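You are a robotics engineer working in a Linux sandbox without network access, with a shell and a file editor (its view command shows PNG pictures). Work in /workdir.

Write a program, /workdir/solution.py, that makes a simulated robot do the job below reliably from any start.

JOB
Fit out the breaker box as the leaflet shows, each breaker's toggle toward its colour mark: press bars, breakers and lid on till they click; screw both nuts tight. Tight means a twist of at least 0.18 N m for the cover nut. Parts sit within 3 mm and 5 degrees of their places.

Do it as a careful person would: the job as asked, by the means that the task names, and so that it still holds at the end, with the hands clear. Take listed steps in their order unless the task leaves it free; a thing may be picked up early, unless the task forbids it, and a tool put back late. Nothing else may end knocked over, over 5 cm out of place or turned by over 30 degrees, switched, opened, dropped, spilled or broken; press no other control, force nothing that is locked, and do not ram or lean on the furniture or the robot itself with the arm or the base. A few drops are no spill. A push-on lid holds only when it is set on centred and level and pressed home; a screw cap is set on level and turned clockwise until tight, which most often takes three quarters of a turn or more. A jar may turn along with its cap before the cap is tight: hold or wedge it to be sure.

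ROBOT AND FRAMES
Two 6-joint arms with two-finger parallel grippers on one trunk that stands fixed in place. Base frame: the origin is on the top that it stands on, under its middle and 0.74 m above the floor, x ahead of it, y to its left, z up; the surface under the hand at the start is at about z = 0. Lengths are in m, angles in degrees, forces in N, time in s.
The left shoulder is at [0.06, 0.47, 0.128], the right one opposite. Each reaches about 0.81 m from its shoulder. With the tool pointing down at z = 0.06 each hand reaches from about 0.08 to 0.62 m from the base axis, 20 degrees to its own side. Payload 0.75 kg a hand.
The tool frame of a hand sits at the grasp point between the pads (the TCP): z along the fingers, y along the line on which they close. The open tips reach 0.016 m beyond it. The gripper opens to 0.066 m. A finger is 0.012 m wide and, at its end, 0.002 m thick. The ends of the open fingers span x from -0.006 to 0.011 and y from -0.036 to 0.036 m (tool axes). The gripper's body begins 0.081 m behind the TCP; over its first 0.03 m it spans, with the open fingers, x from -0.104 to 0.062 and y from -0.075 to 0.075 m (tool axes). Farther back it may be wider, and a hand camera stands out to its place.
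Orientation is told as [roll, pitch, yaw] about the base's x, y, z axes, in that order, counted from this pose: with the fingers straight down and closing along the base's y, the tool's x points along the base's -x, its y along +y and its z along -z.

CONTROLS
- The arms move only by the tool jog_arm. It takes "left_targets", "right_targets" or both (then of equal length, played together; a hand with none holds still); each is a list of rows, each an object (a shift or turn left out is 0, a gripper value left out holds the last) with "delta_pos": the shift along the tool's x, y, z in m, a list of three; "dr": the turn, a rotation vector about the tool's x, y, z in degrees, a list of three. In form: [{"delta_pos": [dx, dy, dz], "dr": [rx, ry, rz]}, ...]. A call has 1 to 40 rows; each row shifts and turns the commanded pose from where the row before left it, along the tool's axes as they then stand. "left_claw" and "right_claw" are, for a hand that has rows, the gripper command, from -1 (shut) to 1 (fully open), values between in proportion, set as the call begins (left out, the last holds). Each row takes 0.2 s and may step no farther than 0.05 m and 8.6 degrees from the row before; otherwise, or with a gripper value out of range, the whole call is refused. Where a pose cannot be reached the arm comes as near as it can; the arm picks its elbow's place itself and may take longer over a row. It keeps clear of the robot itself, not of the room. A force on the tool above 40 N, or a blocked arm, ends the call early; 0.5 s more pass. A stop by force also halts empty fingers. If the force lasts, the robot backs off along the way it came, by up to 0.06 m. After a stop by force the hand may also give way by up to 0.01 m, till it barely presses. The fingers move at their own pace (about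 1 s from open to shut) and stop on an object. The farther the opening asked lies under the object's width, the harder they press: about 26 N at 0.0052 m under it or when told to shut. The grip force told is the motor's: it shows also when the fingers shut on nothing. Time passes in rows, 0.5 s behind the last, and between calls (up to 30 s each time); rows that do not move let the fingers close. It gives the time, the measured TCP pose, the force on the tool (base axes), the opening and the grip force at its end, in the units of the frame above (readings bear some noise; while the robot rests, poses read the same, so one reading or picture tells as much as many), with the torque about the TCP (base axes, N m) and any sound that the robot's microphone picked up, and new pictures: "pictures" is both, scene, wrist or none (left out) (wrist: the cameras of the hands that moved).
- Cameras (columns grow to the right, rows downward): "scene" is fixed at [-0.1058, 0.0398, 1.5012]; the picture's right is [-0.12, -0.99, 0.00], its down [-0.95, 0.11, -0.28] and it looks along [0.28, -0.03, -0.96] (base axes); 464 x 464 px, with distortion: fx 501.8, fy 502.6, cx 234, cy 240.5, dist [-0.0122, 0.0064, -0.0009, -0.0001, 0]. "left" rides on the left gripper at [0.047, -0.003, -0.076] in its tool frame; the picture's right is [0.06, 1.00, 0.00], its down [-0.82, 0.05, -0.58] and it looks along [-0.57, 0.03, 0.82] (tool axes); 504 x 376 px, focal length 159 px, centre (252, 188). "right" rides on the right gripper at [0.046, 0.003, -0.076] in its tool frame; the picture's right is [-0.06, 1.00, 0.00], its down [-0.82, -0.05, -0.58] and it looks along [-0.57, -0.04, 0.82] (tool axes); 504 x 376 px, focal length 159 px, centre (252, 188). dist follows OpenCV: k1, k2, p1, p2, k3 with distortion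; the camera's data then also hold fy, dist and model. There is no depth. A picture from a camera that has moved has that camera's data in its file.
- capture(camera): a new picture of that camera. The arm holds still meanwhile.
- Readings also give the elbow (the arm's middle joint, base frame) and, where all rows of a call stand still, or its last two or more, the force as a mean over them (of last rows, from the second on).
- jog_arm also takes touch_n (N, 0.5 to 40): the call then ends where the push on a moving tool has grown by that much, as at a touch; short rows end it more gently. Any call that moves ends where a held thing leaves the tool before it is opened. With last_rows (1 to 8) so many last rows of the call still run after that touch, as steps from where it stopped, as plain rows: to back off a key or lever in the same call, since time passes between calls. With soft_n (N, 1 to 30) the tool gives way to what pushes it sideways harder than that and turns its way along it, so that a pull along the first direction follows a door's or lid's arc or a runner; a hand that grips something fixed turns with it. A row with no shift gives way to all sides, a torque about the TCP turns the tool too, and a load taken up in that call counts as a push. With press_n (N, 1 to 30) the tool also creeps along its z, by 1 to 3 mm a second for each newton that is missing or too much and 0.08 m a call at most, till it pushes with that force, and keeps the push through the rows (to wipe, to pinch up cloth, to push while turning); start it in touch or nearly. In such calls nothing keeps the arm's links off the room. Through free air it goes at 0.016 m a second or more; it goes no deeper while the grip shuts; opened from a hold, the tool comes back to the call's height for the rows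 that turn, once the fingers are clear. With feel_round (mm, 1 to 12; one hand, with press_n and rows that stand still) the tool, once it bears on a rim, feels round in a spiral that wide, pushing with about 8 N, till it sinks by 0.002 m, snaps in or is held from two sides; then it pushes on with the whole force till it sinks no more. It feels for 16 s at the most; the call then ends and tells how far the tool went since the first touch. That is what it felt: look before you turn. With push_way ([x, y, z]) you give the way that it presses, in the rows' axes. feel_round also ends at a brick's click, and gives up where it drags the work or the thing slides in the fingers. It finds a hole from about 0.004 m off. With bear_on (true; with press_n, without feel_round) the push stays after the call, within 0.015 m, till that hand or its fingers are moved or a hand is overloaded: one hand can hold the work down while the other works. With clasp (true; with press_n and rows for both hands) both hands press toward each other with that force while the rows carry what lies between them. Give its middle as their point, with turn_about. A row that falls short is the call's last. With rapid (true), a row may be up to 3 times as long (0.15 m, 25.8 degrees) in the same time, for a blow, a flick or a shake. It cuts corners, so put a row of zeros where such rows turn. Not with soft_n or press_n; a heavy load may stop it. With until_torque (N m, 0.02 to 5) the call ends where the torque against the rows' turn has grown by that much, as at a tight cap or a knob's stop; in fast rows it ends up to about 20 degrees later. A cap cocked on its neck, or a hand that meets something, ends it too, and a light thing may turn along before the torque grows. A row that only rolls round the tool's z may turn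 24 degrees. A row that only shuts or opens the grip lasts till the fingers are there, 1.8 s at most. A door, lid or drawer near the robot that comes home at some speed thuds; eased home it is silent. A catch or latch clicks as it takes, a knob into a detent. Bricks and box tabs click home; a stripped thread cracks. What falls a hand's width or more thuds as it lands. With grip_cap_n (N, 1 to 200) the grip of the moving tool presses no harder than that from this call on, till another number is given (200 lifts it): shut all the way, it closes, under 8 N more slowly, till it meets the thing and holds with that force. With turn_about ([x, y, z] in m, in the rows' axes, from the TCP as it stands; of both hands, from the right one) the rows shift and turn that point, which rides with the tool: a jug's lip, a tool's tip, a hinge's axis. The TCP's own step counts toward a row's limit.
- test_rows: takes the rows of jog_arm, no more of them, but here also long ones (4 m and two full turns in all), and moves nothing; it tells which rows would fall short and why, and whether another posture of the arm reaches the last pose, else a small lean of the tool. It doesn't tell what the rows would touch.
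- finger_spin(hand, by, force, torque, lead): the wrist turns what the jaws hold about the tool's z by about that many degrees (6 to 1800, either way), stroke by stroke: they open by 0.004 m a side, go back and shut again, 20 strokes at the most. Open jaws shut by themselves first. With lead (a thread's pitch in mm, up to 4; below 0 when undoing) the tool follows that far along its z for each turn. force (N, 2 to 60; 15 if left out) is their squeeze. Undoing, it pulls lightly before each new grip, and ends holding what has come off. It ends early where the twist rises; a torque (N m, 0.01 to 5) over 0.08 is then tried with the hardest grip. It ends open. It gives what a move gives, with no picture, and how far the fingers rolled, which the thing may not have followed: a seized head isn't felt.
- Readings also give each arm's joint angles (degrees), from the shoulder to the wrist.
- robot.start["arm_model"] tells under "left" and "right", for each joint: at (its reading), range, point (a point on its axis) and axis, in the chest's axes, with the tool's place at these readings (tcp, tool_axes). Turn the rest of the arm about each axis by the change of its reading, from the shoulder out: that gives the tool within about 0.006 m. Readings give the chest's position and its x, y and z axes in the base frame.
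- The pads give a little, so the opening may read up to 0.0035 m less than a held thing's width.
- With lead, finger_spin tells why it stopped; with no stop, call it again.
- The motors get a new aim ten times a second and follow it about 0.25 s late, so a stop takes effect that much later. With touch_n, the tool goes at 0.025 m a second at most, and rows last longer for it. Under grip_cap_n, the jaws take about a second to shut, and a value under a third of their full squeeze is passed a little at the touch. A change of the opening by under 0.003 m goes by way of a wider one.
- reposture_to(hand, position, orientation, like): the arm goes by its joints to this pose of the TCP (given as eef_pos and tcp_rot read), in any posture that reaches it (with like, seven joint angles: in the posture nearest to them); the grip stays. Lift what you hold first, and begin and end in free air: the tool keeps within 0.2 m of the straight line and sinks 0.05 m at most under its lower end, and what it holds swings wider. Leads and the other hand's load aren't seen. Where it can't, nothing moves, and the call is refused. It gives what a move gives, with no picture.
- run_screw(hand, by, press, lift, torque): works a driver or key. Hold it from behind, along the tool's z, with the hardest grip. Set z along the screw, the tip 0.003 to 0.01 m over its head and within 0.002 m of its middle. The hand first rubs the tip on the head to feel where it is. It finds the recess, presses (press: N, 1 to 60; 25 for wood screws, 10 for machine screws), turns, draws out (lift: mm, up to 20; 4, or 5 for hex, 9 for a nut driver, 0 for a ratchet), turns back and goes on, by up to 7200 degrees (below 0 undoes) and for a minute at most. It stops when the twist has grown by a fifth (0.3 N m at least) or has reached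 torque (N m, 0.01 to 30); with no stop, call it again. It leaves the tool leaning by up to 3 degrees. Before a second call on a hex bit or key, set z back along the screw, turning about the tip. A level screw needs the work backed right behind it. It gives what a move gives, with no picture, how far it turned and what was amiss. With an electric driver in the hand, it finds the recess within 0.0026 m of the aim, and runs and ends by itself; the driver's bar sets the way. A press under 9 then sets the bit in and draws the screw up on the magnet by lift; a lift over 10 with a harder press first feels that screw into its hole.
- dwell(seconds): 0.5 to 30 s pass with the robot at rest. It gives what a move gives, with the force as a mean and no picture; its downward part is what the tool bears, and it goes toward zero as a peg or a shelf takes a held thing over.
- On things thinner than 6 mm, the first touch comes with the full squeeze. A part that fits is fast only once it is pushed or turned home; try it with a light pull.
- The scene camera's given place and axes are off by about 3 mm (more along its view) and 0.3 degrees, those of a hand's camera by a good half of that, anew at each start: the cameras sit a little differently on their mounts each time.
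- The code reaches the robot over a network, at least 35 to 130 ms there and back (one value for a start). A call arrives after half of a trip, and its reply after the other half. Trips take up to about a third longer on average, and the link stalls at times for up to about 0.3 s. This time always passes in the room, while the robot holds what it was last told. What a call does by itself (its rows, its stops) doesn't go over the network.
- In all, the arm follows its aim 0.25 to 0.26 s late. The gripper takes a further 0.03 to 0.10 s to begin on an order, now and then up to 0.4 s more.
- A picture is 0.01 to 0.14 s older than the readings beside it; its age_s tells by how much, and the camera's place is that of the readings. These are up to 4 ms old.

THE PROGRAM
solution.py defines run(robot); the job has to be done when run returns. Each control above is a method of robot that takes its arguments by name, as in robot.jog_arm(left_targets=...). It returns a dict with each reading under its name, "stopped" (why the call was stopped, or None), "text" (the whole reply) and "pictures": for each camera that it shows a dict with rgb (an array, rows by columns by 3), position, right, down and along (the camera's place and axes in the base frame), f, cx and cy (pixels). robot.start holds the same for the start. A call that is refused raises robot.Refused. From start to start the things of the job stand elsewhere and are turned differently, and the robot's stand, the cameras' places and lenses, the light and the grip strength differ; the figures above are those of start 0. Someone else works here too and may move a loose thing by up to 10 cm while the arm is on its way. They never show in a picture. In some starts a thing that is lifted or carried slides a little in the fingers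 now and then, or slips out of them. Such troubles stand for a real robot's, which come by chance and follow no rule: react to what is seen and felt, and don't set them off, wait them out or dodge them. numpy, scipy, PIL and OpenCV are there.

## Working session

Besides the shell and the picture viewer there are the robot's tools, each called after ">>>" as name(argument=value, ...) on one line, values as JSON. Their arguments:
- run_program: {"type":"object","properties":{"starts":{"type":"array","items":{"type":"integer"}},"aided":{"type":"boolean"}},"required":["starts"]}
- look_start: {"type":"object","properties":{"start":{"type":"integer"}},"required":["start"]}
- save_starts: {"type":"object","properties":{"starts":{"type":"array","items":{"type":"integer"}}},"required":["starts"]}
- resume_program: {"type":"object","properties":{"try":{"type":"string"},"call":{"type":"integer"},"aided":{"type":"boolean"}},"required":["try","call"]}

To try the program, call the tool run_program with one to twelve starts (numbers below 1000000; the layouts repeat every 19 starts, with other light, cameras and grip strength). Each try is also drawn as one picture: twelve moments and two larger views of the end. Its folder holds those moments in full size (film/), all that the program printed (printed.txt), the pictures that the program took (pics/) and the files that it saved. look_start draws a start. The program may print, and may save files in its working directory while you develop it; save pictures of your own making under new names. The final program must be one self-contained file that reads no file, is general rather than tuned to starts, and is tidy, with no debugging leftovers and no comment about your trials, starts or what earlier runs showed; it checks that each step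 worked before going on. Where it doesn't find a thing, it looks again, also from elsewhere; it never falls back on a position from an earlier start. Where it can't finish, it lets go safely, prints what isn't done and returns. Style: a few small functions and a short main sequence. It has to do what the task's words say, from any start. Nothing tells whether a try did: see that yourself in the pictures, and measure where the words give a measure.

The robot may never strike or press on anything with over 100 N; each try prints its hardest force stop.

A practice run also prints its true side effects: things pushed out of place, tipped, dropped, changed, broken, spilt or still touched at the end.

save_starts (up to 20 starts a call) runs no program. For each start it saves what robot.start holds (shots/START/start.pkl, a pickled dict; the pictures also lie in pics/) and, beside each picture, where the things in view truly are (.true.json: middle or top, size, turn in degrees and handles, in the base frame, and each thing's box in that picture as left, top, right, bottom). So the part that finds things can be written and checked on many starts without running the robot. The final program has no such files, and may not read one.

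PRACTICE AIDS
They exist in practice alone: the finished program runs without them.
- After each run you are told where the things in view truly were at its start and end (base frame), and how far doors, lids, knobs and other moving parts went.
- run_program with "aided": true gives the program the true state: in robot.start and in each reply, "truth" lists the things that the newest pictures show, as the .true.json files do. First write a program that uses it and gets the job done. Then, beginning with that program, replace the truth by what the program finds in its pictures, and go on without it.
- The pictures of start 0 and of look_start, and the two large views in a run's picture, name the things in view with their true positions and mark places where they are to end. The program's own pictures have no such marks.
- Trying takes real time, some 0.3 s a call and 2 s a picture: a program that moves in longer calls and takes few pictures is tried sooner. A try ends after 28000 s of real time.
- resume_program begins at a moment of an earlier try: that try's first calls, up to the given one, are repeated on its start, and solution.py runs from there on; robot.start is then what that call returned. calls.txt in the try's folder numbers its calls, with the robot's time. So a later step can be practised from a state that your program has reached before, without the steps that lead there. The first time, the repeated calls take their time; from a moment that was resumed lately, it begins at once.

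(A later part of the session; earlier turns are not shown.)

```bash
cd /workdir && cat src/h_job.py
```

```text
# ---------------------------------------------------------------- choosing how to move a part

Move = collections.namedtuple("Move", "cost thing arm grip start end final")


def stances(bench, thing, T, holds, taking):
    """For each arm and grip, the cost at which they take or leave the thing at T, and its pose as turned for that."""
    bodies, rise = bench.obstacles(thing), 0.035 if taking else thing.kind.shape.high[2] + 0.012
    poses, costs = [T @ turn(z=yaw) for yaw in thing.kind.turns], {}
    for arm, grip in holds:
        cost = [stance_cost(arm, P @ grip.tool, grip.taking if taking else grip.leaving, bodies, rise) for P in poses]
        if min(cost) < np.inf:
            costs[arm, grip] = min(cost) + grip.cost / 2, poses[np.argmin(cost)]
    return costs


def easiest(thing, starts, ends, final):
    moves = [Move(starts[hold][0] + ends[hold][0], thing, *hold, starts[hold][1], ends[hold][1], final)
             for hold in starts if hold in ends]
    return min(moves, key=lambda move: move.cost, default=Move(np.inf, thing, *[None] * 5))


def by_way_of(bench, thing, rest, holds, ends):
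    """Like ends, but for leaving the thing at a free spot from which it is taken on to one of those ends."""
    costs = {}
    for spot in bench.free_spots(thing, rest):
        there = stances(bench, thing, spot, holds, True)
        onward = 1.5 + easiest(thing, there, ends, False).cost
        costs.update({hold: (cost + onward, T) for hold, (cost, T) in there.items() if cost + onward < costs.get(hold, [np.inf])[0]})
    return costs


def plan(bench, kind, goal):
    """The easiest move that takes a part to its goal, or else to a free spot from which the rest is easier."""
    things = [thing for thing in bench.loose(kind) if bench.at_box(thing.pose, 0.0)] or bench.loose(kind)
    if not things:
        raise Mishap(f"no {kind.name} is to be seen")
    for thing in things:
        thing.pose = bench.propped(kind, thing.pose)
    holds = list(itertools.product(bench.arms, kind.grips))
    ends = stances(bench, things[0], goal, holds, False)
    starts = {thing: stances(bench, thing, thing.pose, holds, True) for thing in things}
    moves = [easiest(thing, starts[thing], ends, True) for thing in starts if thing.pose[2, 2] > 0.8]
    if not any(move.cost < 4 + ends[move.arm, move.grip][0] < 9 for move in moves if move.arm):
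        thing = max(starts, key=lambda thing: len(starts[thing]))
        rests = [HERE]
        if thing.pose[2, 2] <= 0.8 and kind.fallen is not None:
            rests.append(max(either_way(kind, kind.fallen), key=lambda T: T[2, :3] @ thing.pose[2, :3]))
        for rest in rests:
            ends = by_way_of(bench, thing, rest, dict.fromkeys([*starts[thing], *ends] if len(rests) == 1 else holds), ends)
            moves.append(easiest(thing, starts[thing], ends, False))
    best = min(moves, key=lambda move: move.cost)
    if best.cost == np.inf:
        for thing in things:
            bench.strike_off(thing)
        raise Mishap(f"there is no way to take the {kind.name} to its place")
    return best


# ---------------------------------------------------------------- taking a part and letting it go

SEATED = 2.4 * MM  # a thing that is no higher over its aim has got there


def rise(arm, *heights):
    arm.follow([arm.within_reach(raised(arm.tool(), height * MM), 0.597) for height in heights])


def refit(bench, view, thing, prior):
    """Find a thing where it is expected; it is taken to lie flat unless the picture clearly says otherwise."""
    shape, others = thing.kind.shape, bench.bodies(thing)
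    fit = best_fit(view, shape, [thing.pose], prior, others)
    if fit.pose[2, 2] > 0.995:
        level = shift(*fit.pose[:3, 3]) @ turn(z=heading(fit.pose))
        flat = Fit(view, [(shape, HERE)], level, spread(1.5, (0.4, 0.4, 2)), others, FINE)
        fit = flat if flat.score > fit.score - 0.04 else fit
    if fit.score > 0.2 and hue_error(view, shape, fit.pose, others) < 0.25:
        thing.pose = fit.pose
        return fit.score
    return 0.0


def inspect(bench, arm, thing):
    """Look closely at a thing and its neighbours before reaching in between them."""
    view = arm.look()
    score = refit(bench, view, thing, spread(4, 4))
    if not score:
        bench.strike_off(thing)
        raise Mishap(f"the {thing.kind.name} is not where it was")
    for T in either_way(thing.kind, thing.pose)[1:]:
        if best_fit(view, thing.kind.shape, [T], spread(1, 1), bench.bodies(thing)).score > score + 0.02:
            thing.pose = T
            return False
    for other in bench.things:
        if other is not thing and not other.step and apart(other.pose, thing.pose)[0] < 0.07:
            refit(bench, view, other, spread(3, 3))
    return True


def check_hold(bench, arm, view, margin):
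    """See how the thing lies in the hand now; gives how far it has slid. A new hold must fit better by margin."""
    others, across = bench.bodies(arm.load), arm.tool()[:3, 1]
    axes = np.kron(np.eye(2), np.c_[np.cross(across, UP), across, UP])
    same, near, lower = (
        Fit(view, [(arm.load.kind.shape, HERE)], arm.load.pose, axes @ spread((aside, 0.6, down), (0.6, tilt, 0.6)) @ axes.T, others, passes)
        for aside, down, tilt, passes in ((0.05, 0.05, 0.1, FINE), (2.5, 2.5, 3.0, FINE), (2.5, 8.0, 2.0, COARSE_TO_FINE)))
    before, fit = arm.hold, lower if lower.score > near.score + 0.05 and lower.pose[2, 3] < same.pose[2, 3] else near
    if fit.score > max(0.22, same.score + margin):
        arm.hold = inv(arm.tool()) @ fit.pose
    return np.linalg.norm(place(arm.hold @ inv(before), PAD) - PAD)


def pick_up(bench, move):
    """Take the thing; False if a close look shows that the move has to be planned anew."""
    arm, thing, grip = move.arm, move.thing, move.grip
    thing.pose, others = move.start, bench.obstacles(thing)
    overs = [arm.within_reach(raised(thing.pose @ grip.tool, height)) for height in (0.05, 0.07, 0.09)]
    bench.go(arm, max(overs, key=lambda T: clearance(place(T, grip.taking), others, 0.012)), grip.opening)
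    if not inspect(bench, arm, thing):
        return False
    if clearance(place(thing.pose @ grip.tool, grip.taking), [body for body in bench.bodies(thing) if body[0] not in SUPPORTS]) < 0:
        return False
    for height in (arm.tool()[2, 3] - (thing.pose @ grip.tool)[2, 3], 0.022):
        over = arm.within_reach(raised(thing.pose @ grip.tool, height), 0.597)
        arm.move(over, 0.012)
    arm.settle(over, 1.2 * MM, 2)
    if not refit(bench, arm.look(), thing, spread(1.5, 1.5)):
        bench.strike_off(thing)
        raise Mishap(f"the {thing.kind.name} is not where it was")
    T = thing.pose @ grip.tool
    arm.follow(line(arm.tool(), raised(T, 0.015), 0.004, 3) + line(raised(T, 0.015), raised(T, 0.004), 0.006, 3))
    if arm.tool()[2, 3] > T[2, 3] + MM:
        arm.move(T, 0.003)
    arm.grip(0)
    aside = step_between(inv(grip.tool), inv(arm.tool()) @ thing.pose) * [1, 0, 1, 0, 1, 0]
    thing.home = thing.pose
    arm.load, arm.hold, arm.width = thing, nudged(inv(grip.tool), aside), grip.width
    rise(arm, 0, 3, 7, 11, 16, 25, 37, 50)
    if check_hold(bench, arm, arm.look(), -0.05) > 7 * MM:
        raise Mishap(f"the {thing.kind.name} has slid in the fingers")
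    return True


def let_go(arm, gap):
    thing, arm.load = arm.load, None
    thing.pose = arm.tool() @ arm.hold
    arm.grip(gap)
    if arm.gap > gap + MM:  # the fingers have slipped down round something wider
        arm.grip(arm.gap + 3 * MM)
    rise(arm, 3, 8, 15, 25, 40)


def sink(bench, arm, aim, latches=False):
    """Lower the thing in short stages till it clicks or comes to a stand; gives its height over the aim."""
    def height():
        return (arm.tool() @ arm.hold)[2, 3] - aim[2, 3]

    def snapped():
        return latches and "snap" in bench.clicks(since)

    since = len(bench.sounds)
    while True:
        lower = max(height() - 7 * MM, -MM)
        T = arm.carrying(raised(aim, lower))
        arm.follow(line(arm.tool(), T, 0.0015, 3), 1, touching=True)
        if height() > lower + 3 * MM and not snapped():
            arm.follow([T] * 2, 1, pushes=[3, 4], touching=True)
        for pushes in ([5, 9, 12], [15, 18]):
            if latches and height() < SEATED and not snapped():
                arm.follow([T] * len(pushes), 1, pushes=pushes, touching=True)
        if snapped() and height() < 12 * MM:
            return 0.0
        if height() < SEATED or height() > lower + 3 * MM:
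            return max(height(), SEATED * latches)


def set_down(bench, arm, spot):
    bench.go(arm, arm.carrying(raised(spot, 0.035)))
    if arm.load.kind is COMB:  # it stands only in the slots of its holder
        with contextlib.suppress(Mishap):
            feel_in(bench, arm, Step(COMB, (0, 0, 0), 9), spot)
    else:
        arm.move(arm.carrying(raised(spot, 0.013)), 0.008)
        sink(bench, arm, raised(spot, -2 * MM))
    arm.relax()
    let_go(arm, arm.width + 0.01)


# ---------------------------------------------------------------- putting a part in and making it fast

# Where to feel for an opening, one try after the other: x and y in mm, yaw in degrees.
PECKS = [(0, 0, 0), (0, 0, 0), (0.9, 0, 0), (-0.9, 0, 0), (0, 0.9, 0), (0, -0.9, 0), (0.5, 0.5, 0.4), (-0.5, -0.5, -0.4),
         (1.4, -1, 0), (-1.4, 1, 0), (1.4, 1, -0.3), (-1.4, -1, 0.3), (0, -1.8, 0), (0, 1.8, 0)]


def take_aim(bench, arm, margin):
    """Sight the box, and see whether the thing has slid in the fingers."""
    view = arm.look()
    bench.sight_box(arm, view)
    check_hold(bench, arm, view, margin)


def feel_in(bench, arm, step, goal):
    """Set the thing into its place; where it is held up, lift it a little and try beside. True if it has clicked."""
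    height, latches = step.rim, step.kind.button is not None
    for count, (x, y, yaw) in enumerate(PECKS):
        aim = shift(x * MM, y * MM + step.aside) @ goal @ turn(z=yaw)
        over = arm.carrying(raised(aim, height + 0.0035))
        arm.move(over, 0.004)
        arm.settle(over, 0.8 * MM if step.aside else 0.5 * MM, 4)
        height = sink(bench, arm, aim, latches)
        if height < SEATED or (height < step.rim / 2 and count > 1 and not step.lane):
            return latches and height < SEATED
        arm.relax()
        arm.move(arm.carrying(raised(aim, height + 0.007)), 0.004)
        if count % 3 == 0:
            take_aim(bench, arm, 0.07)
        height = min(height, step.rim)
    raise Mishap(f"the {step.kind.name} does not go in")


def insert(bench, arm, step, goal):
    """Put the thing in; one that clicks is let go under pressure, so that the fingers do not pry it out again."""
    thing, lane = arm.load, shift(y=step.lane) @ goal
    over = raised(lane, step.kind.shape.high[2] + 0.012)
    bench.go(arm, arm.carrying(over))
    take_aim(bench, arm, 0.045)
    arm.settle(arm.carrying(raised(over, -0.004)), MM, 3)
    arm.move(arm.carrying(raised(lane, step.rim + 0.009)), 0.007)
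    take_aim(bench, arm, 0.12)
    thing.clicked = feel_in(bench, arm, step, goal)
    if not thing.clicked or step.kind in BARS:  # under pressure the fingers would slip down round a bar's socket
        arm.relax()
    thing.step = step
    try:
        let_go(arm, arm.width + 5 * MM)
    finally:
        thing.pose = goal


def put_in(bench, step):
    """Fetch a part, by way of a free spot if need be, and put it in."""
    goal = bench.box @ step.seat
    for _ in range(5):
        move = plan(bench, step.kind, goal)
        if move.final and move.thing.kind is COVER:  # it will hide the box, so the arm learns that place beforehand
            bench.go(move.arm, raised(move.end @ move.grip.tool, 0.05), FULL_GAP)
            bench.sight_box(move.arm, move.arm.look())
        if pick_up(bench, move):
            if move.final:
                return insert(bench, move.arm, step, move.end)
            set_down(bench, move.arm, move.end)
    raise Mishap(f"the {step.kind.name} cannot be taken as it has to be")


def look_at_seat(bench, arm, thing, play=0.0, within=3 * MM):
    """The pose at which a thing is seen in its place, or up to play below; one that is elsewhere counts as loose."""
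    step, thing.step, seat = thing.step, None, raised(thing.pose, -play / 2)
    for _ in range(3):
        view = arm.look()
        if thing.kind is not COVER:
            bench.sight_box(arm, view)
        fit = best_fit(view, thing.kind.shape, [seat], spread((2, 2, 2 + play / 4 / MM), 1.5), bench.bodies(thing))
        error = np.abs(step_between(seat, fit.pose))
        if fit.score > 0.2 and (error < np.r_[within, within, 2.5 * MM + play / 2, np.radians([5] * 3)]).all():
            thing.step = step
            return fit.pose
        bench.go(arm, arm.within_reach(raised(arm.tool(), 0.01) @ turn(z=-40 * np.sign(arm.q[5])) @ shift(-0.01)))
    thing.pose = fit.pose
    raise Mishap(f"the {thing.kind.name} does not sit in its place")


def press(bench, thing, harder):
    """Press a part down with the shut fingertips, with growing force till it clicks; gives the clicks."""
    point, bodies = place(thing.pose, MM * np.array(thing.kind.button)), bench.obstacles(thing)
    ways = [(arm, shift(*point) @ turn(x=lean) @ turn(z=yaw) @ DOWN @ shift(*-TIP))
            for arm in bench.arms for yaw in (0, 180) for lean in range(-30, 31, 6)]
    costs = [stance_cost(arm, T, hand_points(0), bodies, 0.03) + (arm is not bench.busy) + 20 * abs(T[1, 2]) for arm, T in ways]
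    if min(costs) == np.inf:
        return []
    arm, T = ways[np.argmin(costs)]
    bench.go(arm, raised(T, 0.028), FULL_GAP / 2)
    if not bench.sight_box(arm, arm.look()):
        raise Mishap("the box is not where it was")
    arm.move(raised(T, 0.018), 0.004, gap=0)
    arm.settle(raised(T, 0.014), 1.2 * MM, 3)
    arm.move(raised(T, 0.007), 0.004)
    since = len(bench.sounds)
    for push in (3, 6 + harder) if thing.step.lane else (12, 18 + harder):
        if "snap" not in bench.clicks(since):
            arm.nod(T[2, 3], push)
    arm.nod(T[2, 3] + 0.012)
    arm.move(raised(T, 0.028), 0.008)
    return bench.clicks(since)


def make_fast(bench, thing):
    """While a latch is open, press the parts that have one: first those nearest to the last work or the last pop."""
    def nearest(to):
        return sorted((other for other in ([thing] if thing.kind is LID else bench.things) if other.step and other.kind.button),
                      key=lambda other: apart(other.pose, to.pose)[0] * (1 if other.step.lane else 5))

    presses = 0
    for harder in (0, 4, 8):
        suspects = nearest(thing)
        if suspects[0] is thing and thing.clicked:
            suspects.append(suspects.pop(0))
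        while suspects and bench.open_latches() > 0 and presses < 50:
            suspect, presses = suspects.pop(0), presses + 1
            if "pop" in press(bench, suspect, harder):
                suspects = list(dict.fromkeys(nearest(suspect)[:3] + suspects))
    if bench.open_latches() > 0:
        if thing.kind.button:
            bench.go(bench.busy, bench.busy.within_reach(raised(thing.pose, thing.kind.shape.high[2] + 0.05) @ DOWN), FULL_GAP)
            look_at_seat(bench, bench.busy, thing, within=1.4 * MM)
        print(f"Not done: a latch near the {thing.kind.name} has not been heard to take.")
        bench.miscount += bench.open_latches()


STROKE, NUT_GAP = 310, 0.04


def twist(arm, T, angle, step, torque):
    """One clockwise stroke on a nut from T on, and back with the fingers open; True if the nut withstood the torque."""
    arm.settle(T, 1.2 * MM, 2, 1.5)
    for _ in range(3):
        if arm.tool()[2, 3] > T[2, 3] + 1.5 * MM:
            arm.move(T, 0.003)
    arm.grip(0)
    stopped = abs(arm.gap - 0.023) < 0.003 and arm.roll(angle, step, touching=True, until_torque=torque)
    if abs(arm.gap - 0.023) >= 0.003:
        raise Mishap("the fingers have no hold on the nut")
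    arm.grip(NUT_GAP)
    arm.roll(-STROKE / 2 - np.degrees(arm.q[5]), 23)
    return bool(stopped) and "torque" in stopped


def screw_down(bench, nut):
    """Turn a nut till it withstands a twist well above the one asked for; False if a latch lets go before that."""
    arm = min(bench.arms, key=lambda arm: arm.stretch(nut.pose))
    T = shift(*nut.pose[:3, 3] + (25 * MM - NUT_RUN) * UP) @ DOWN
    T = T @ turn(z=-STROKE / 2 - np.degrees(arm.joints(T)[5]))
    bench.go(arm, raised(T, 0.03), FULL_GAP)
    T = shift(*look_at_seat(bench, arm, nut, NUT_RUN)[:2, 3] - nut.pose[:2, 3]) @ T
    bench.go(arm, raised(T, 0.022), NUT_GAP)
    arm.settle(raised(T, 0.017), 0.7 * MM, 3)
    arm.move(T, 0.005)
    for _ in range(16):
        tight = twist(arm, T @ shift(-1.5 * MM), STROKE, 23, 0.15) and twist(arm, T @ shift(-3.5 * MM), 60, 4, 0.27)
        if tight or bench.open_latches() > 0:
            break
    else:
        raise Mishap("the nut does not get tight")
    arm.move(raised(T, 0.03), 0.008)
    arm.grip(FULL_GAP)
    if tight and look_at_seat(bench, arm, nut, NUT_RUN)[2, 3] > nut.pose[2, 3] - NUT_RUN / 2:
        raise Mishap("the nut is stuck above the cover")
    return tight


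def fit_part(bench, step):
    """Put a part in, unless it is in already, and make it fast."""
    if not any(thing.step is step for thing in bench.things):
        put_in(bench, step)
    thing = next(thing for thing in bench.things if thing.step is step)
    if step.kind is NUT:
        while not screw_down(bench, thing):
            make_fast(bench, thing)
        thing.pose = raised(bench.box @ step.seat, -NUT_RUN)
    elif not step.kind.button:
        bench.busy.grip(FULL_GAP)
        look_at_seat(bench, bench.busy, thing)
    make_fast(bench, thing)


# ---------------------------------------------------------------- the job

def get_clear(bench):
    """Put down what is still held and take the hand away; gives the point where it was."""
    arm = bench.busy or bench.arms[0]
    point, thing = arm.tool()[:3, 3], arm.load
    if thing and arm.holds():
        set_down(bench, arm, thing.home)
    else:
        if thing:
            bench.things.remove(thing)
            bench.spilt |= bench.at_box(arm.tool(), 0.06)
        arm.load = None
        arm.grip(arm.gap + 0.006)
        rise(arm, 3, 8, 15, 25, 40, 60)
    return point


def do_step(bench, step):
    for attempt in range(12):
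        try:
            if attempt:
                bench.take_stock(get_clear(bench))
            return fit_part(bench, step)
        except Mishap as mishap:
            print(f"Mishap: {mishap}.")
    raise Mishap(f"the {step.kind.name} could not be fitted")


def run(robot):
    bench, steps = Bench(robot), list(STEPS)
    try:
        bench.find_box()
        for arm in bench.arms:
            bench.calibrate(arm)
        bench.take_stock()
        while steps:
            do_step(bench, steps[0])
            steps.pop(0)
    except (Mishap, robot.Refused) as mishap:
        print(f"Stopped: {mishap}. Not done: {', '.join(step.kind.name for step in steps)}.")
        with contextlib.suppress(Mishap, robot.Refused):
            get_clear(bench)
    with contextlib.suppress(Mishap, robot.Refused):
        bench.park()
```

```bash
cd /workdir && cat src/a_geom.py src/b_solid.py src/c_vision.py
```

```text
import collections
import contextlib
import itertools
import re

import cv2
import numpy as np
from scipy.ndimage import gaussian_filter
from scipy.spatial.transform import Rotation

MM = 0.001
UP = np.array([0.0, 0.0, 1.0])
HERE = np.eye(4)


# ---------------------------------------------------------------- poses (4 x 4 matrices)

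def turn(x=0.0, y=0.0, z=0.0):
    """Turn about the fixed x, y and z axes, in that order (degrees)."""
    return pose(Rotation.from_euler("xyz", [x, y, z], degrees=True).as_matrix())


def shift(x=0.0, y=0.0, z=0.0):
    return pose(np.eye(3), [x, y, z])


def pose(axes, origin=(0.0, 0.0, 0.0)):
    T = np.eye(4)
    T[:3, :3], T[:3, 3] = axes, origin
    return T


def inv(T):
    return pose(T[:3, :3].T, -T[:3, :3].T @ T[:3, 3])


def place(T, points):
    return np.asarray(points, float) @ T[:3, :3].T + T[:3, 3]


def nudged(T, step):
    """T shifted by step[:3] and turned about its own origin by step[3:] (outer axes, radians)."""
    return pose(Rotation.from_rotvec(step[3:]).as_matrix() @ T[:3, :3], T[:3, 3] + step[:3])


def step_between(A, B):
    """The step that nudges A into B."""
    return np.r_[B[:3, 3] - A[:3, 3], Rotation.from_matrix(B[:3, :3] @ A[:3, :3].T).as_rotvec()]


def apart(A, B):
    """Distance (m) and angle (degrees) between two poses."""
    step = step_between(A, B)
    return np.linalg.norm(step[:3]), np.degrees(np.linalg.norm(step[3:]))


def heading(T):
    return np.degrees(np.arctan2(T[1, 0], T[0, 0]))


def raised(T, height):
    return shift(z=height) @ T


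def unit(v):
    return v / np.maximum(np.linalg.norm(v, axis=-1, keepdims=True), 1e-12)


DOWN = turn(y=180)  # the tool with its fingers straight down, closing along y


# ---------------------------------------------------------------- arm kinematics

def spin(axis, angle):
    c, s = np.cos(angle), np.sin(angle)
    i, j = (axis + 1) % 3, (axis + 2) % 3
    T = np.eye(4)
    T[i, i], T[i, j], T[j, i], T[j, j] = c, -s, s, c
    return T


UPPER_ARM, FOREARM, HAND = (0.06, 0.3), 0.3, 0.1997
JOINT_AXES = (2, 1, 1, 0, 1, 0)
LINKS = (shift(), shift(), shift(UPPER_ARM[0], 0, UPPER_ARM[1]), shift(), shift(FOREARM), shift())
FLANGE = shift(HAND) @ turn(y=90)
JOINT_RANGE = np.radians([[-170, -100, -76, -170, -100, -170], [170, 67, 84, 170, 122, 170]])


def chain(shoulder, q):
    """The frames of the six joints and, last, of the tool."""
    T, frames = shift(*shoulder), []
    for link, axis, angle in zip(LINKS, JOINT_AXES, q):
        T = T @ link @ spin(axis, angle)
        frames.append(T)
    return frames + [T @ FLANGE]


def jacobian(shoulder, q):
    frames = chain(shoulder, q)
    axes = np.array([T[:3, axis] for T, axis in zip(frames, JOINT_AXES)])
    levers = frames[-1][:3, 3] - np.array([T[:3, 3] for T in frames[:-1]])
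    return np.c_[np.cross(axes, levers), axes].T


def joints_for(shoulder, T):
    """Joint angles for a tool pose; a pose out of reach gives the stretched arm."""
    wrist = T[:3, 3] - HAND * T[:3, 2] - shoulder
    out, upper = np.hypot(*wrist[:2]), np.hypot(*UPPER_ARM)
    span, offset = np.linalg.norm(wrist), np.arctan2(*UPPER_ARM)
    bend = np.arccos(np.clip((span ** 2 - upper ** 2 - FOREARM ** 2) / (2 * upper * FOREARM), -1, 1))
    lead = np.arctan2(FOREARM * np.sin(bend), upper + FOREARM * np.cos(bend))
    q = [np.arctan2(wrist[1], wrist[0]), np.arctan2(out, wrist[2]) - lead - offset, bend + offset - np.pi / 2]
    R = (spin(2, q[0]) @ spin(1, q[1] + q[2])).T[:3, :3] @ T[:3, :3] @ FLANGE[:3, :3].T
    return np.r_[q, np.arctan2(R[1, 0], -R[2, 0]), np.arccos(np.clip(R[0, 0], -1, 1)), np.arctan2(R[0, 1], R[0, 2])]


# ---------------------------------------------------------------- shapes

WHITE, GREY, DARK, BLACK = (215, 210, 205), (190, 185, 180), (85, 85, 85), (35, 33, 32)
BLUE, RED, YELLOW, GREEN = (60, 100, 160), (175, 50, 55), (225, 185, 55), (45, 115, 45)
BRASS, ORANGE, STEEL = (175, 130, 55), (215, 105, 40), (185, 180, 150)
WOOD, MAT, LABEL = (190, 150, 100), (80, 110, 85), (232, 227, 222)
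SIDE_LIGHT = 0.62


class Solid:
    """A convex upright prism, given in mm: its outline (anticlockwise), bottom, top and colours."""

    def __init__(self, outline, bottom, top, colour, sides=None, frame=np.eye(4)):
        outline, n = np.asarray(outline, float) * MM, len(outline)
        low, high = (np.c_[outline, np.full(n, z * MM)] for z in (bottom, top))
        normals = np.r_[[UP, -UP], unit(np.cross(np.roll(low, -1, 0) - low, UP))]
        edges = [np.stack([high, np.roll(high, -1, 0)], 1)]
        if top - bottom > 0.5:
            edges += [np.stack([low, np.roll(low, -1, 0)], 1), np.stack([low, high], 1)]
        self.corners, self.edges = place(frame, np.r_[low, high]), place(frame, np.concatenate(edges))
        self.normals = normals @ frame[:3, :3].T
        self.offsets = (self.normals * place(frame, np.r_[high[:1], low[:1], low])).sum(1)
        self.colours = np.array([colour] * 2 + [sides or colour] * n, float)


class Shape:
    def __init__(self, *solids):
        self.solids = solids
        self.edges = np.concatenate([s.edges for s in solids])
        corners = np.concatenate([s.corners for s in solids])
        self.low, self.high = corners.min(0), corners.max(0)
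        bulky = [s for s in solids if np.ptp(s.corners, axis=0).min() > MM]
        self.normals, self.offsets = (np.concatenate([getattr(s, k) for s in bulky]) for k in ("normals", "offsets"))
        self.firsts = np.cumsum([0] + [len(s.offsets) for s in bulky[:-1]])


def block(x, y, z, colour, sides=None, frame=np.eye(4)):
    """A cuboid; x, y and z are ranges in mm, a single number being a half width."""
    (x0, x1), (y0, y1), (z0, z1) = (sorted(r) if np.ndim(r) else (-r, r) for r in (x, y, z))
    return Solid([(x0, y0), (x1, y0), (x1, y1), (x0, y1)], z0, z1, colour, sides, frame)


def rod(x, y, radius, z, colour, sides=None):
    angles = np.arange(12) * np.pi / 6
    return Solid(np.c_[x + radius * np.cos(angles), y + radius * np.sin(angles)], *z, colour, sides)


def fence(x, y, half_x, half_y, wall, z, colour, inside=None):
    """Four walls round the point x, y, with the given outer half sizes."""
    walls = []
    for s in (-1, 1):
        walls += [block((x + s * half_x, x + s * (half_x - wall)), (y - half_y, y + half_y), z, colour),
                  block((x - half_x, x + half_x), (y + s * half_y, y + s * (half_y - wall)), z, colour)]
        walls[-2].colours[4 + s], walls[-1].colours[3 - s] = (inside or colour,) * 2
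    return walls


def around(middle, half):
    return middle - half, middle + half


# ---------------------------------------------------------------- pictures

class View:
    """One picture with its camera; self.pose maps the camera's axes into the base frame."""

    def __init__(self, picture):
        axes = np.array([picture[k] for k in ("right", "down", "along")], float).T
        self.pose = pose(Rotation.from_matrix(axes).as_matrix(), picture["position"])
        self.focal = np.array([picture["f"], picture.get("fy", picture["f"])], float)
        self.centre = np.array([picture["cx"], picture["cy"]]) - 0.5
        self.rgb = np.asarray(picture["rgb"], np.float32)
        if picture.get("dist") is not None:
            K = np.array([[self.focal[0], 0, self.centre[0]], [0, self.focal[1], self.centre[1]], [0, 0, 1]])
            self.rgb = cv2.undistort(self.rgb, K, np.asarray(picture["dist"], float))
        self.size = np.array(self.rgb.shape[1::-1])
        self.hidden = np.zeros(self.rgb.shape[:2], np.float32)

    def project(self, points):
        """Pixels and depths of points."""
        local = place(inv(self.pose), points)
        return local[..., :2] / np.maximum(local[..., 2:], 1e-4) * self.focal + self.centre, local[..., 2]

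    def rays(self, uv):
        flat = (uv - self.centre) / self.focal
        return np.concatenate([flat, np.ones_like(flat[..., :1])], -1) @ self.pose[:3, :3].T

    def at_height(self, uv, z):
        rays = self.rays(np.asarray(uv, float))
        return self.pose[:3, 3] + rays * (z - self.pose[2, 3]) / np.minimum(rays[..., 2:], -1e-3)

    def inside(self, uv, margin=0):
        return np.all((uv >= margin) & (uv <= self.size - 1 - margin), -1)


def sample(image, uv):
    uv = np.asarray(uv, np.float32)
    return cv2.remap(image, uv[..., 0], uv[..., 1], cv2.INTER_LINEAR, borderMode=cv2.BORDER_REPLICATE)


def cast(view, bodies, uv):
    """Colour, depth and index of the body that each pixel sees; bodies are (shape, pose) pairs."""
    flat = uv.reshape(-1, 2)
    rays, (u, v) = view.rays(flat), flat.T.copy()
    depth, owner = np.full(len(flat), 9.0), np.full(len(flat), -1)
    colour = np.tile(WOOD, (len(flat), 1)).astype(np.float32)
    for index, (shape, T) in enumerate(bodies):
        eye = place(inv(T), view.pose[:3, 3])
        for solid in shape.solids:
            corners, far = view.project(place(T, solid.corners))
            if far.max() < 0.005:
                continue
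            (u0, v0), (u1, v1) = (corners.min(0), corners.max(0)) if far.min() > 0.005 else ((-1e9,) * 2, (1e9,) * 2)
            near = np.flatnonzero((u >= u0) & (u <= u1) & (v >= v0) & (v <= v1))
            if not len(near):
                continue
            normals = solid.normals @ T[:3, :3].T
            slope = normals @ rays[near].T + 1e-12
            reach = (solid.offsets - solid.normals @ eye)[:, None] / slope
            entries = np.where(slope < 0, reach, -9.0)
            entry = entries.max(0)
            hit = (entry < np.where(slope > 0, reach, 9.0).min(0)) & (entry > 0) & (entry < depth[near])
            shaded = solid.colours * (SIDE_LIGHT + (1 - SIDE_LIGHT) * normals[:, 2:])
            depth[near[hit]], owner[near[hit]] = entry[hit], index
            colour[near[hit]] = shaded[entries[:, hit].argmax(0)]
    shape = uv.shape[:-1]
    return colour.reshape(*shape, 3), depth.reshape(shape), owner.reshape(shape)


# ---------------------------------------------------------------- matching a shape's edges with a picture

STEP, HALF = 0.5, 7  # an edge's profile: its spacing in pixels, and its points on either side
CHANNELS = np.array([[0.5, 0.65, 0.35], [0.75, -0.75, 0.0], [0.3, 0.3, -0.6]], np.float32).T


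def edge_points(view, bodies, spacing):
    """Points along the bodies' edges, evenly spread in the picture, with the edges' directions."""
    ends = np.concatenate([place(T, shape.edges) for shape, T in bodies])
    lengths = np.linalg.norm(ends[:, 1] - ends[:, 0], axis=1)
    counts = np.ceil(lengths / MM).astype(int)
    edge = np.repeat(np.arange(len(ends)), counts)
    share = (np.arange(len(edge)) - np.repeat(np.cumsum(counts) - counts, counts) + 0.5) / counts[edge]
    along = (ends[:, 1] - ends[:, 0])[edge]
    points = ends[edge, 0] + share[:, None] * along
    uv, depth = view.project(points)
    tangent = view.project(points + 0.01 * along / counts[edge, None])[0] - uv
    seen = view.inside(uv, 3) & (depth > 0.02)
    travelled = np.cumsum(100 * np.linalg.norm(tangent, axis=1) * seen) // spacing
    keep = np.flatnonzero(np.diff(travelled, prepend=0) > 0)
    return points[keep], unit(tangent[keep]) @ [[0, 1], [-1, 0]]


def edge_matches(view, bodies, others, reach, scale=1.0, spacing=3.0):
    """For points on the visible edges: how well the picture agrees at each shift across the edge."""
    points, normal = edge_points(view, bodies, spacing * scale)
    if len(points):
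        uv, depth = view.project(points)
        colour, seen, _ = cast(view, bodies + others, uv[:, None] + normal[:, None] * [[-0.3], [0.3]])
        keep = (seen.max(1) > depth - 0.7 * MM) & (np.abs(colour[:, 0] - colour[:, 1]).sum(1) > 30)
        keep &= sample(view.hidden, uv[None])[0] == 0
        points, normal = points[keep], normal[keep]
    if len(points) < 4:
        return None
    uv = view.project(points)[0]

    def across(count, step=STEP):
        return uv[:, None] + normal[:, None] * (np.arange(-count, count + 1) * step * scale)[:, None]

    drawn = cast(view, bodies + others, across(2 * HALF + 6, STEP / 2) + normal[:, None] * STEP * scale / 4)[0]
    drawn = cv2.GaussianBlur(drawn @ CHANNELS, (13, 1), 3.0)
    expected = (drawn[:, 7:-4:2] + drawn[:, 8:-3:2] - drawn[:, 3:-8:2] - drawn[:, 4:-7:2]) / 2
    image = view.rgb if scale == 1 else cv2.GaussianBlur(view.rgb, (0, 0), 0.7 * np.sqrt(scale ** 2 - 1))
    shifts = int(np.ceil(reach / (STEP * scale)))
    line, sideways = across(HALF + shifts + 1), (normal @ [[0, 1], [-1, 0]])[:, None] * scale
    real = sum(sample(image, line + k * sideways) for k in (-1, 0, 1)) @ CHANNELS / 3
    real = real[:, 2:] - real[:, :-2]
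    real[sample(view.hidden, line[:, 1:-1]) > 0] = 0
    window = np.hanning(2 * HALF + 3)[1:-1].astype(np.float32)
    slid = np.lib.stride_tricks.sliding_window_view(real, 2 * HALF + 1, axis=1)
    agreement = np.einsum("nsck,nkc->ns", slid, expected * window[:, None])
    energy = np.lib.stride_tricks.sliding_window_view((real ** 2).sum(2), 2 * HALF + 1, axis=1) @ window
    agreement /= np.sqrt((energy + EDGE_NOISE) * ((expected ** 2).sum(2) @ window + 1)[:, None])
    return points, normal / (STEP * scale), np.maximum(agreement, 0) ** 2


EDGE_NOISE = 500.0


def pixel_rates(view, points, normal, origin):
    """How far each point moves across its edge for a shift of its body and a turn about origin."""
    uv, depth = view.project(points)
    local = np.c_[normal * view.focal, -(normal * (uv - view.centre)).sum(1)] / depth[:, None]
    rates = local @ view.pose[:3, :3].T
    return np.c_[rates, np.cross(points - origin, rates)]


def read_curves(curves, shifts):
    """The curves' values at the shifts (trials by points), zero beyond their ends."""
    padded = np.pad(curves, ((0, 0), (1, 1)))
    return padded[np.arange(len(curves)), np.clip(np.rint(shifts + padded.shape[1] // 2), 0, padded.shape[1] - 1).astype(int)]


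def peaks_near(curves, shifts, width):
    """Each curve's best peak near its shift: place and height."""
    middle, rows = curves.shape[1] // 2, np.arange(len(curves))
    offsets = np.arange(1, curves.shape[1] - 1) - middle
    is_peak = (curves[:, 1:-1] >= curves[:, :-2]) & (curves[:, 1:-1] > curves[:, 2:])
    best = (curves[:, 1:-1] * is_peak * np.exp(-0.5 * ((offsets - shifts[:, None]) / width) ** 2)).argmax(1)
    left, top, right = (curves[rows, best + k] for k in range(3))
    return offsets[best] + 0.5 * (right - left) / np.maximum(2 * top - left - right, 1e-6), top * is_peak[rows, best]


def spread(shifts_mm, turns_deg):
    """The covariance of a pose with these standard errors (one number or three for each)."""
    return np.diag(np.r_[np.ones(3) * shifts_mm * MM, np.radians(np.ones(3) * turns_deg)] ** 2)


def best_step(curves, rates, prior, rng):
    """Search the likely pose steps for the one at which most edges agree with the picture."""
    weight, mean, cov = np.linalg.inv(prior), np.zeros(6), prior
    for width in (3.0, 2.0, 1.5, 1.0, 0.5):
        steps = np.r_[[mean], mean + rng.standard_normal((700, 6)) @ np.linalg.cholesky(cov).T]
        smooth = cv2.GaussianBlur(curves, (13, 1), width)
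        merit = read_curves(smooth, steps @ rates.T).mean(1) - 0.002 * ((steps @ weight) * steps).sum(1)
        best = steps[np.argsort(-merit)[:20]]
        mean, cov = best[:4].mean(0), np.cov(best.T) + 0.03 * cov
    return mean


class Fit:
    """The pose of a group of bodies in a picture, found from a guess with covariance prior.

    bodies are (shape, pose in the group's frame); others hide them or lie behind them.
    score is the mean agreement of the visible edges, from 0 to 1."""

    def __init__(self, view, bodies, guess, prior, others=(), passes=((8, 1.0), (3, 1.0), (2, 1.0))):
        self.pose, self.cov, self.score, self.count = guess, prior, 0.0, 0
        self.evidence = np.zeros((6, 6))
        rng, weight = np.random.default_rng(0), np.linalg.inv(prior)
        for reach, scale in passes:
            found = edge_matches(view, [(s, self.pose @ T) for s, T in bodies], list(others), reach, scale)
            if found is None:
                self.score, self.count = 0.0, 0
                return
            points, normal, curves = found
            rates, gone = pixel_rates(view, points, normal, self.pose[:3, 3]), step_between(guess, self.pose)
            step = best_step(curves, rates, self.cov_to_search(prior, rates, reach / scale), rng) if reach > 3 else np.zeros(6)
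            for width in (2.5, 1.8, 1.2, 1.0):
                peak, height = peaks_near(curves, rates @ step, width)
                trust = height ** 2 * np.exp(-0.5 * ((peak - rates @ step) / width) ** 2)
                self.evidence = (rates.T * trust) @ rates / (2.0 + 0.03 * trust.sum())
                pull = rates.T @ (trust * peak) / (2.0 + 0.03 * trust.sum())
                step = np.linalg.solve(self.evidence + weight, pull - weight @ gone)
            self.pose, self.cov = nudged(self.pose, step), np.linalg.inv(self.evidence + weight)
            self.score, self.count = read_curves(curves, (rates @ step)[None]).mean(), len(points)

    @staticmethod
    def cov_to_search(prior, rates, reach):
        return np.linalg.inv(np.linalg.inv(prior) + rates.T @ rates / len(rates) / (reach / STEP / 1.5) ** 2)
```

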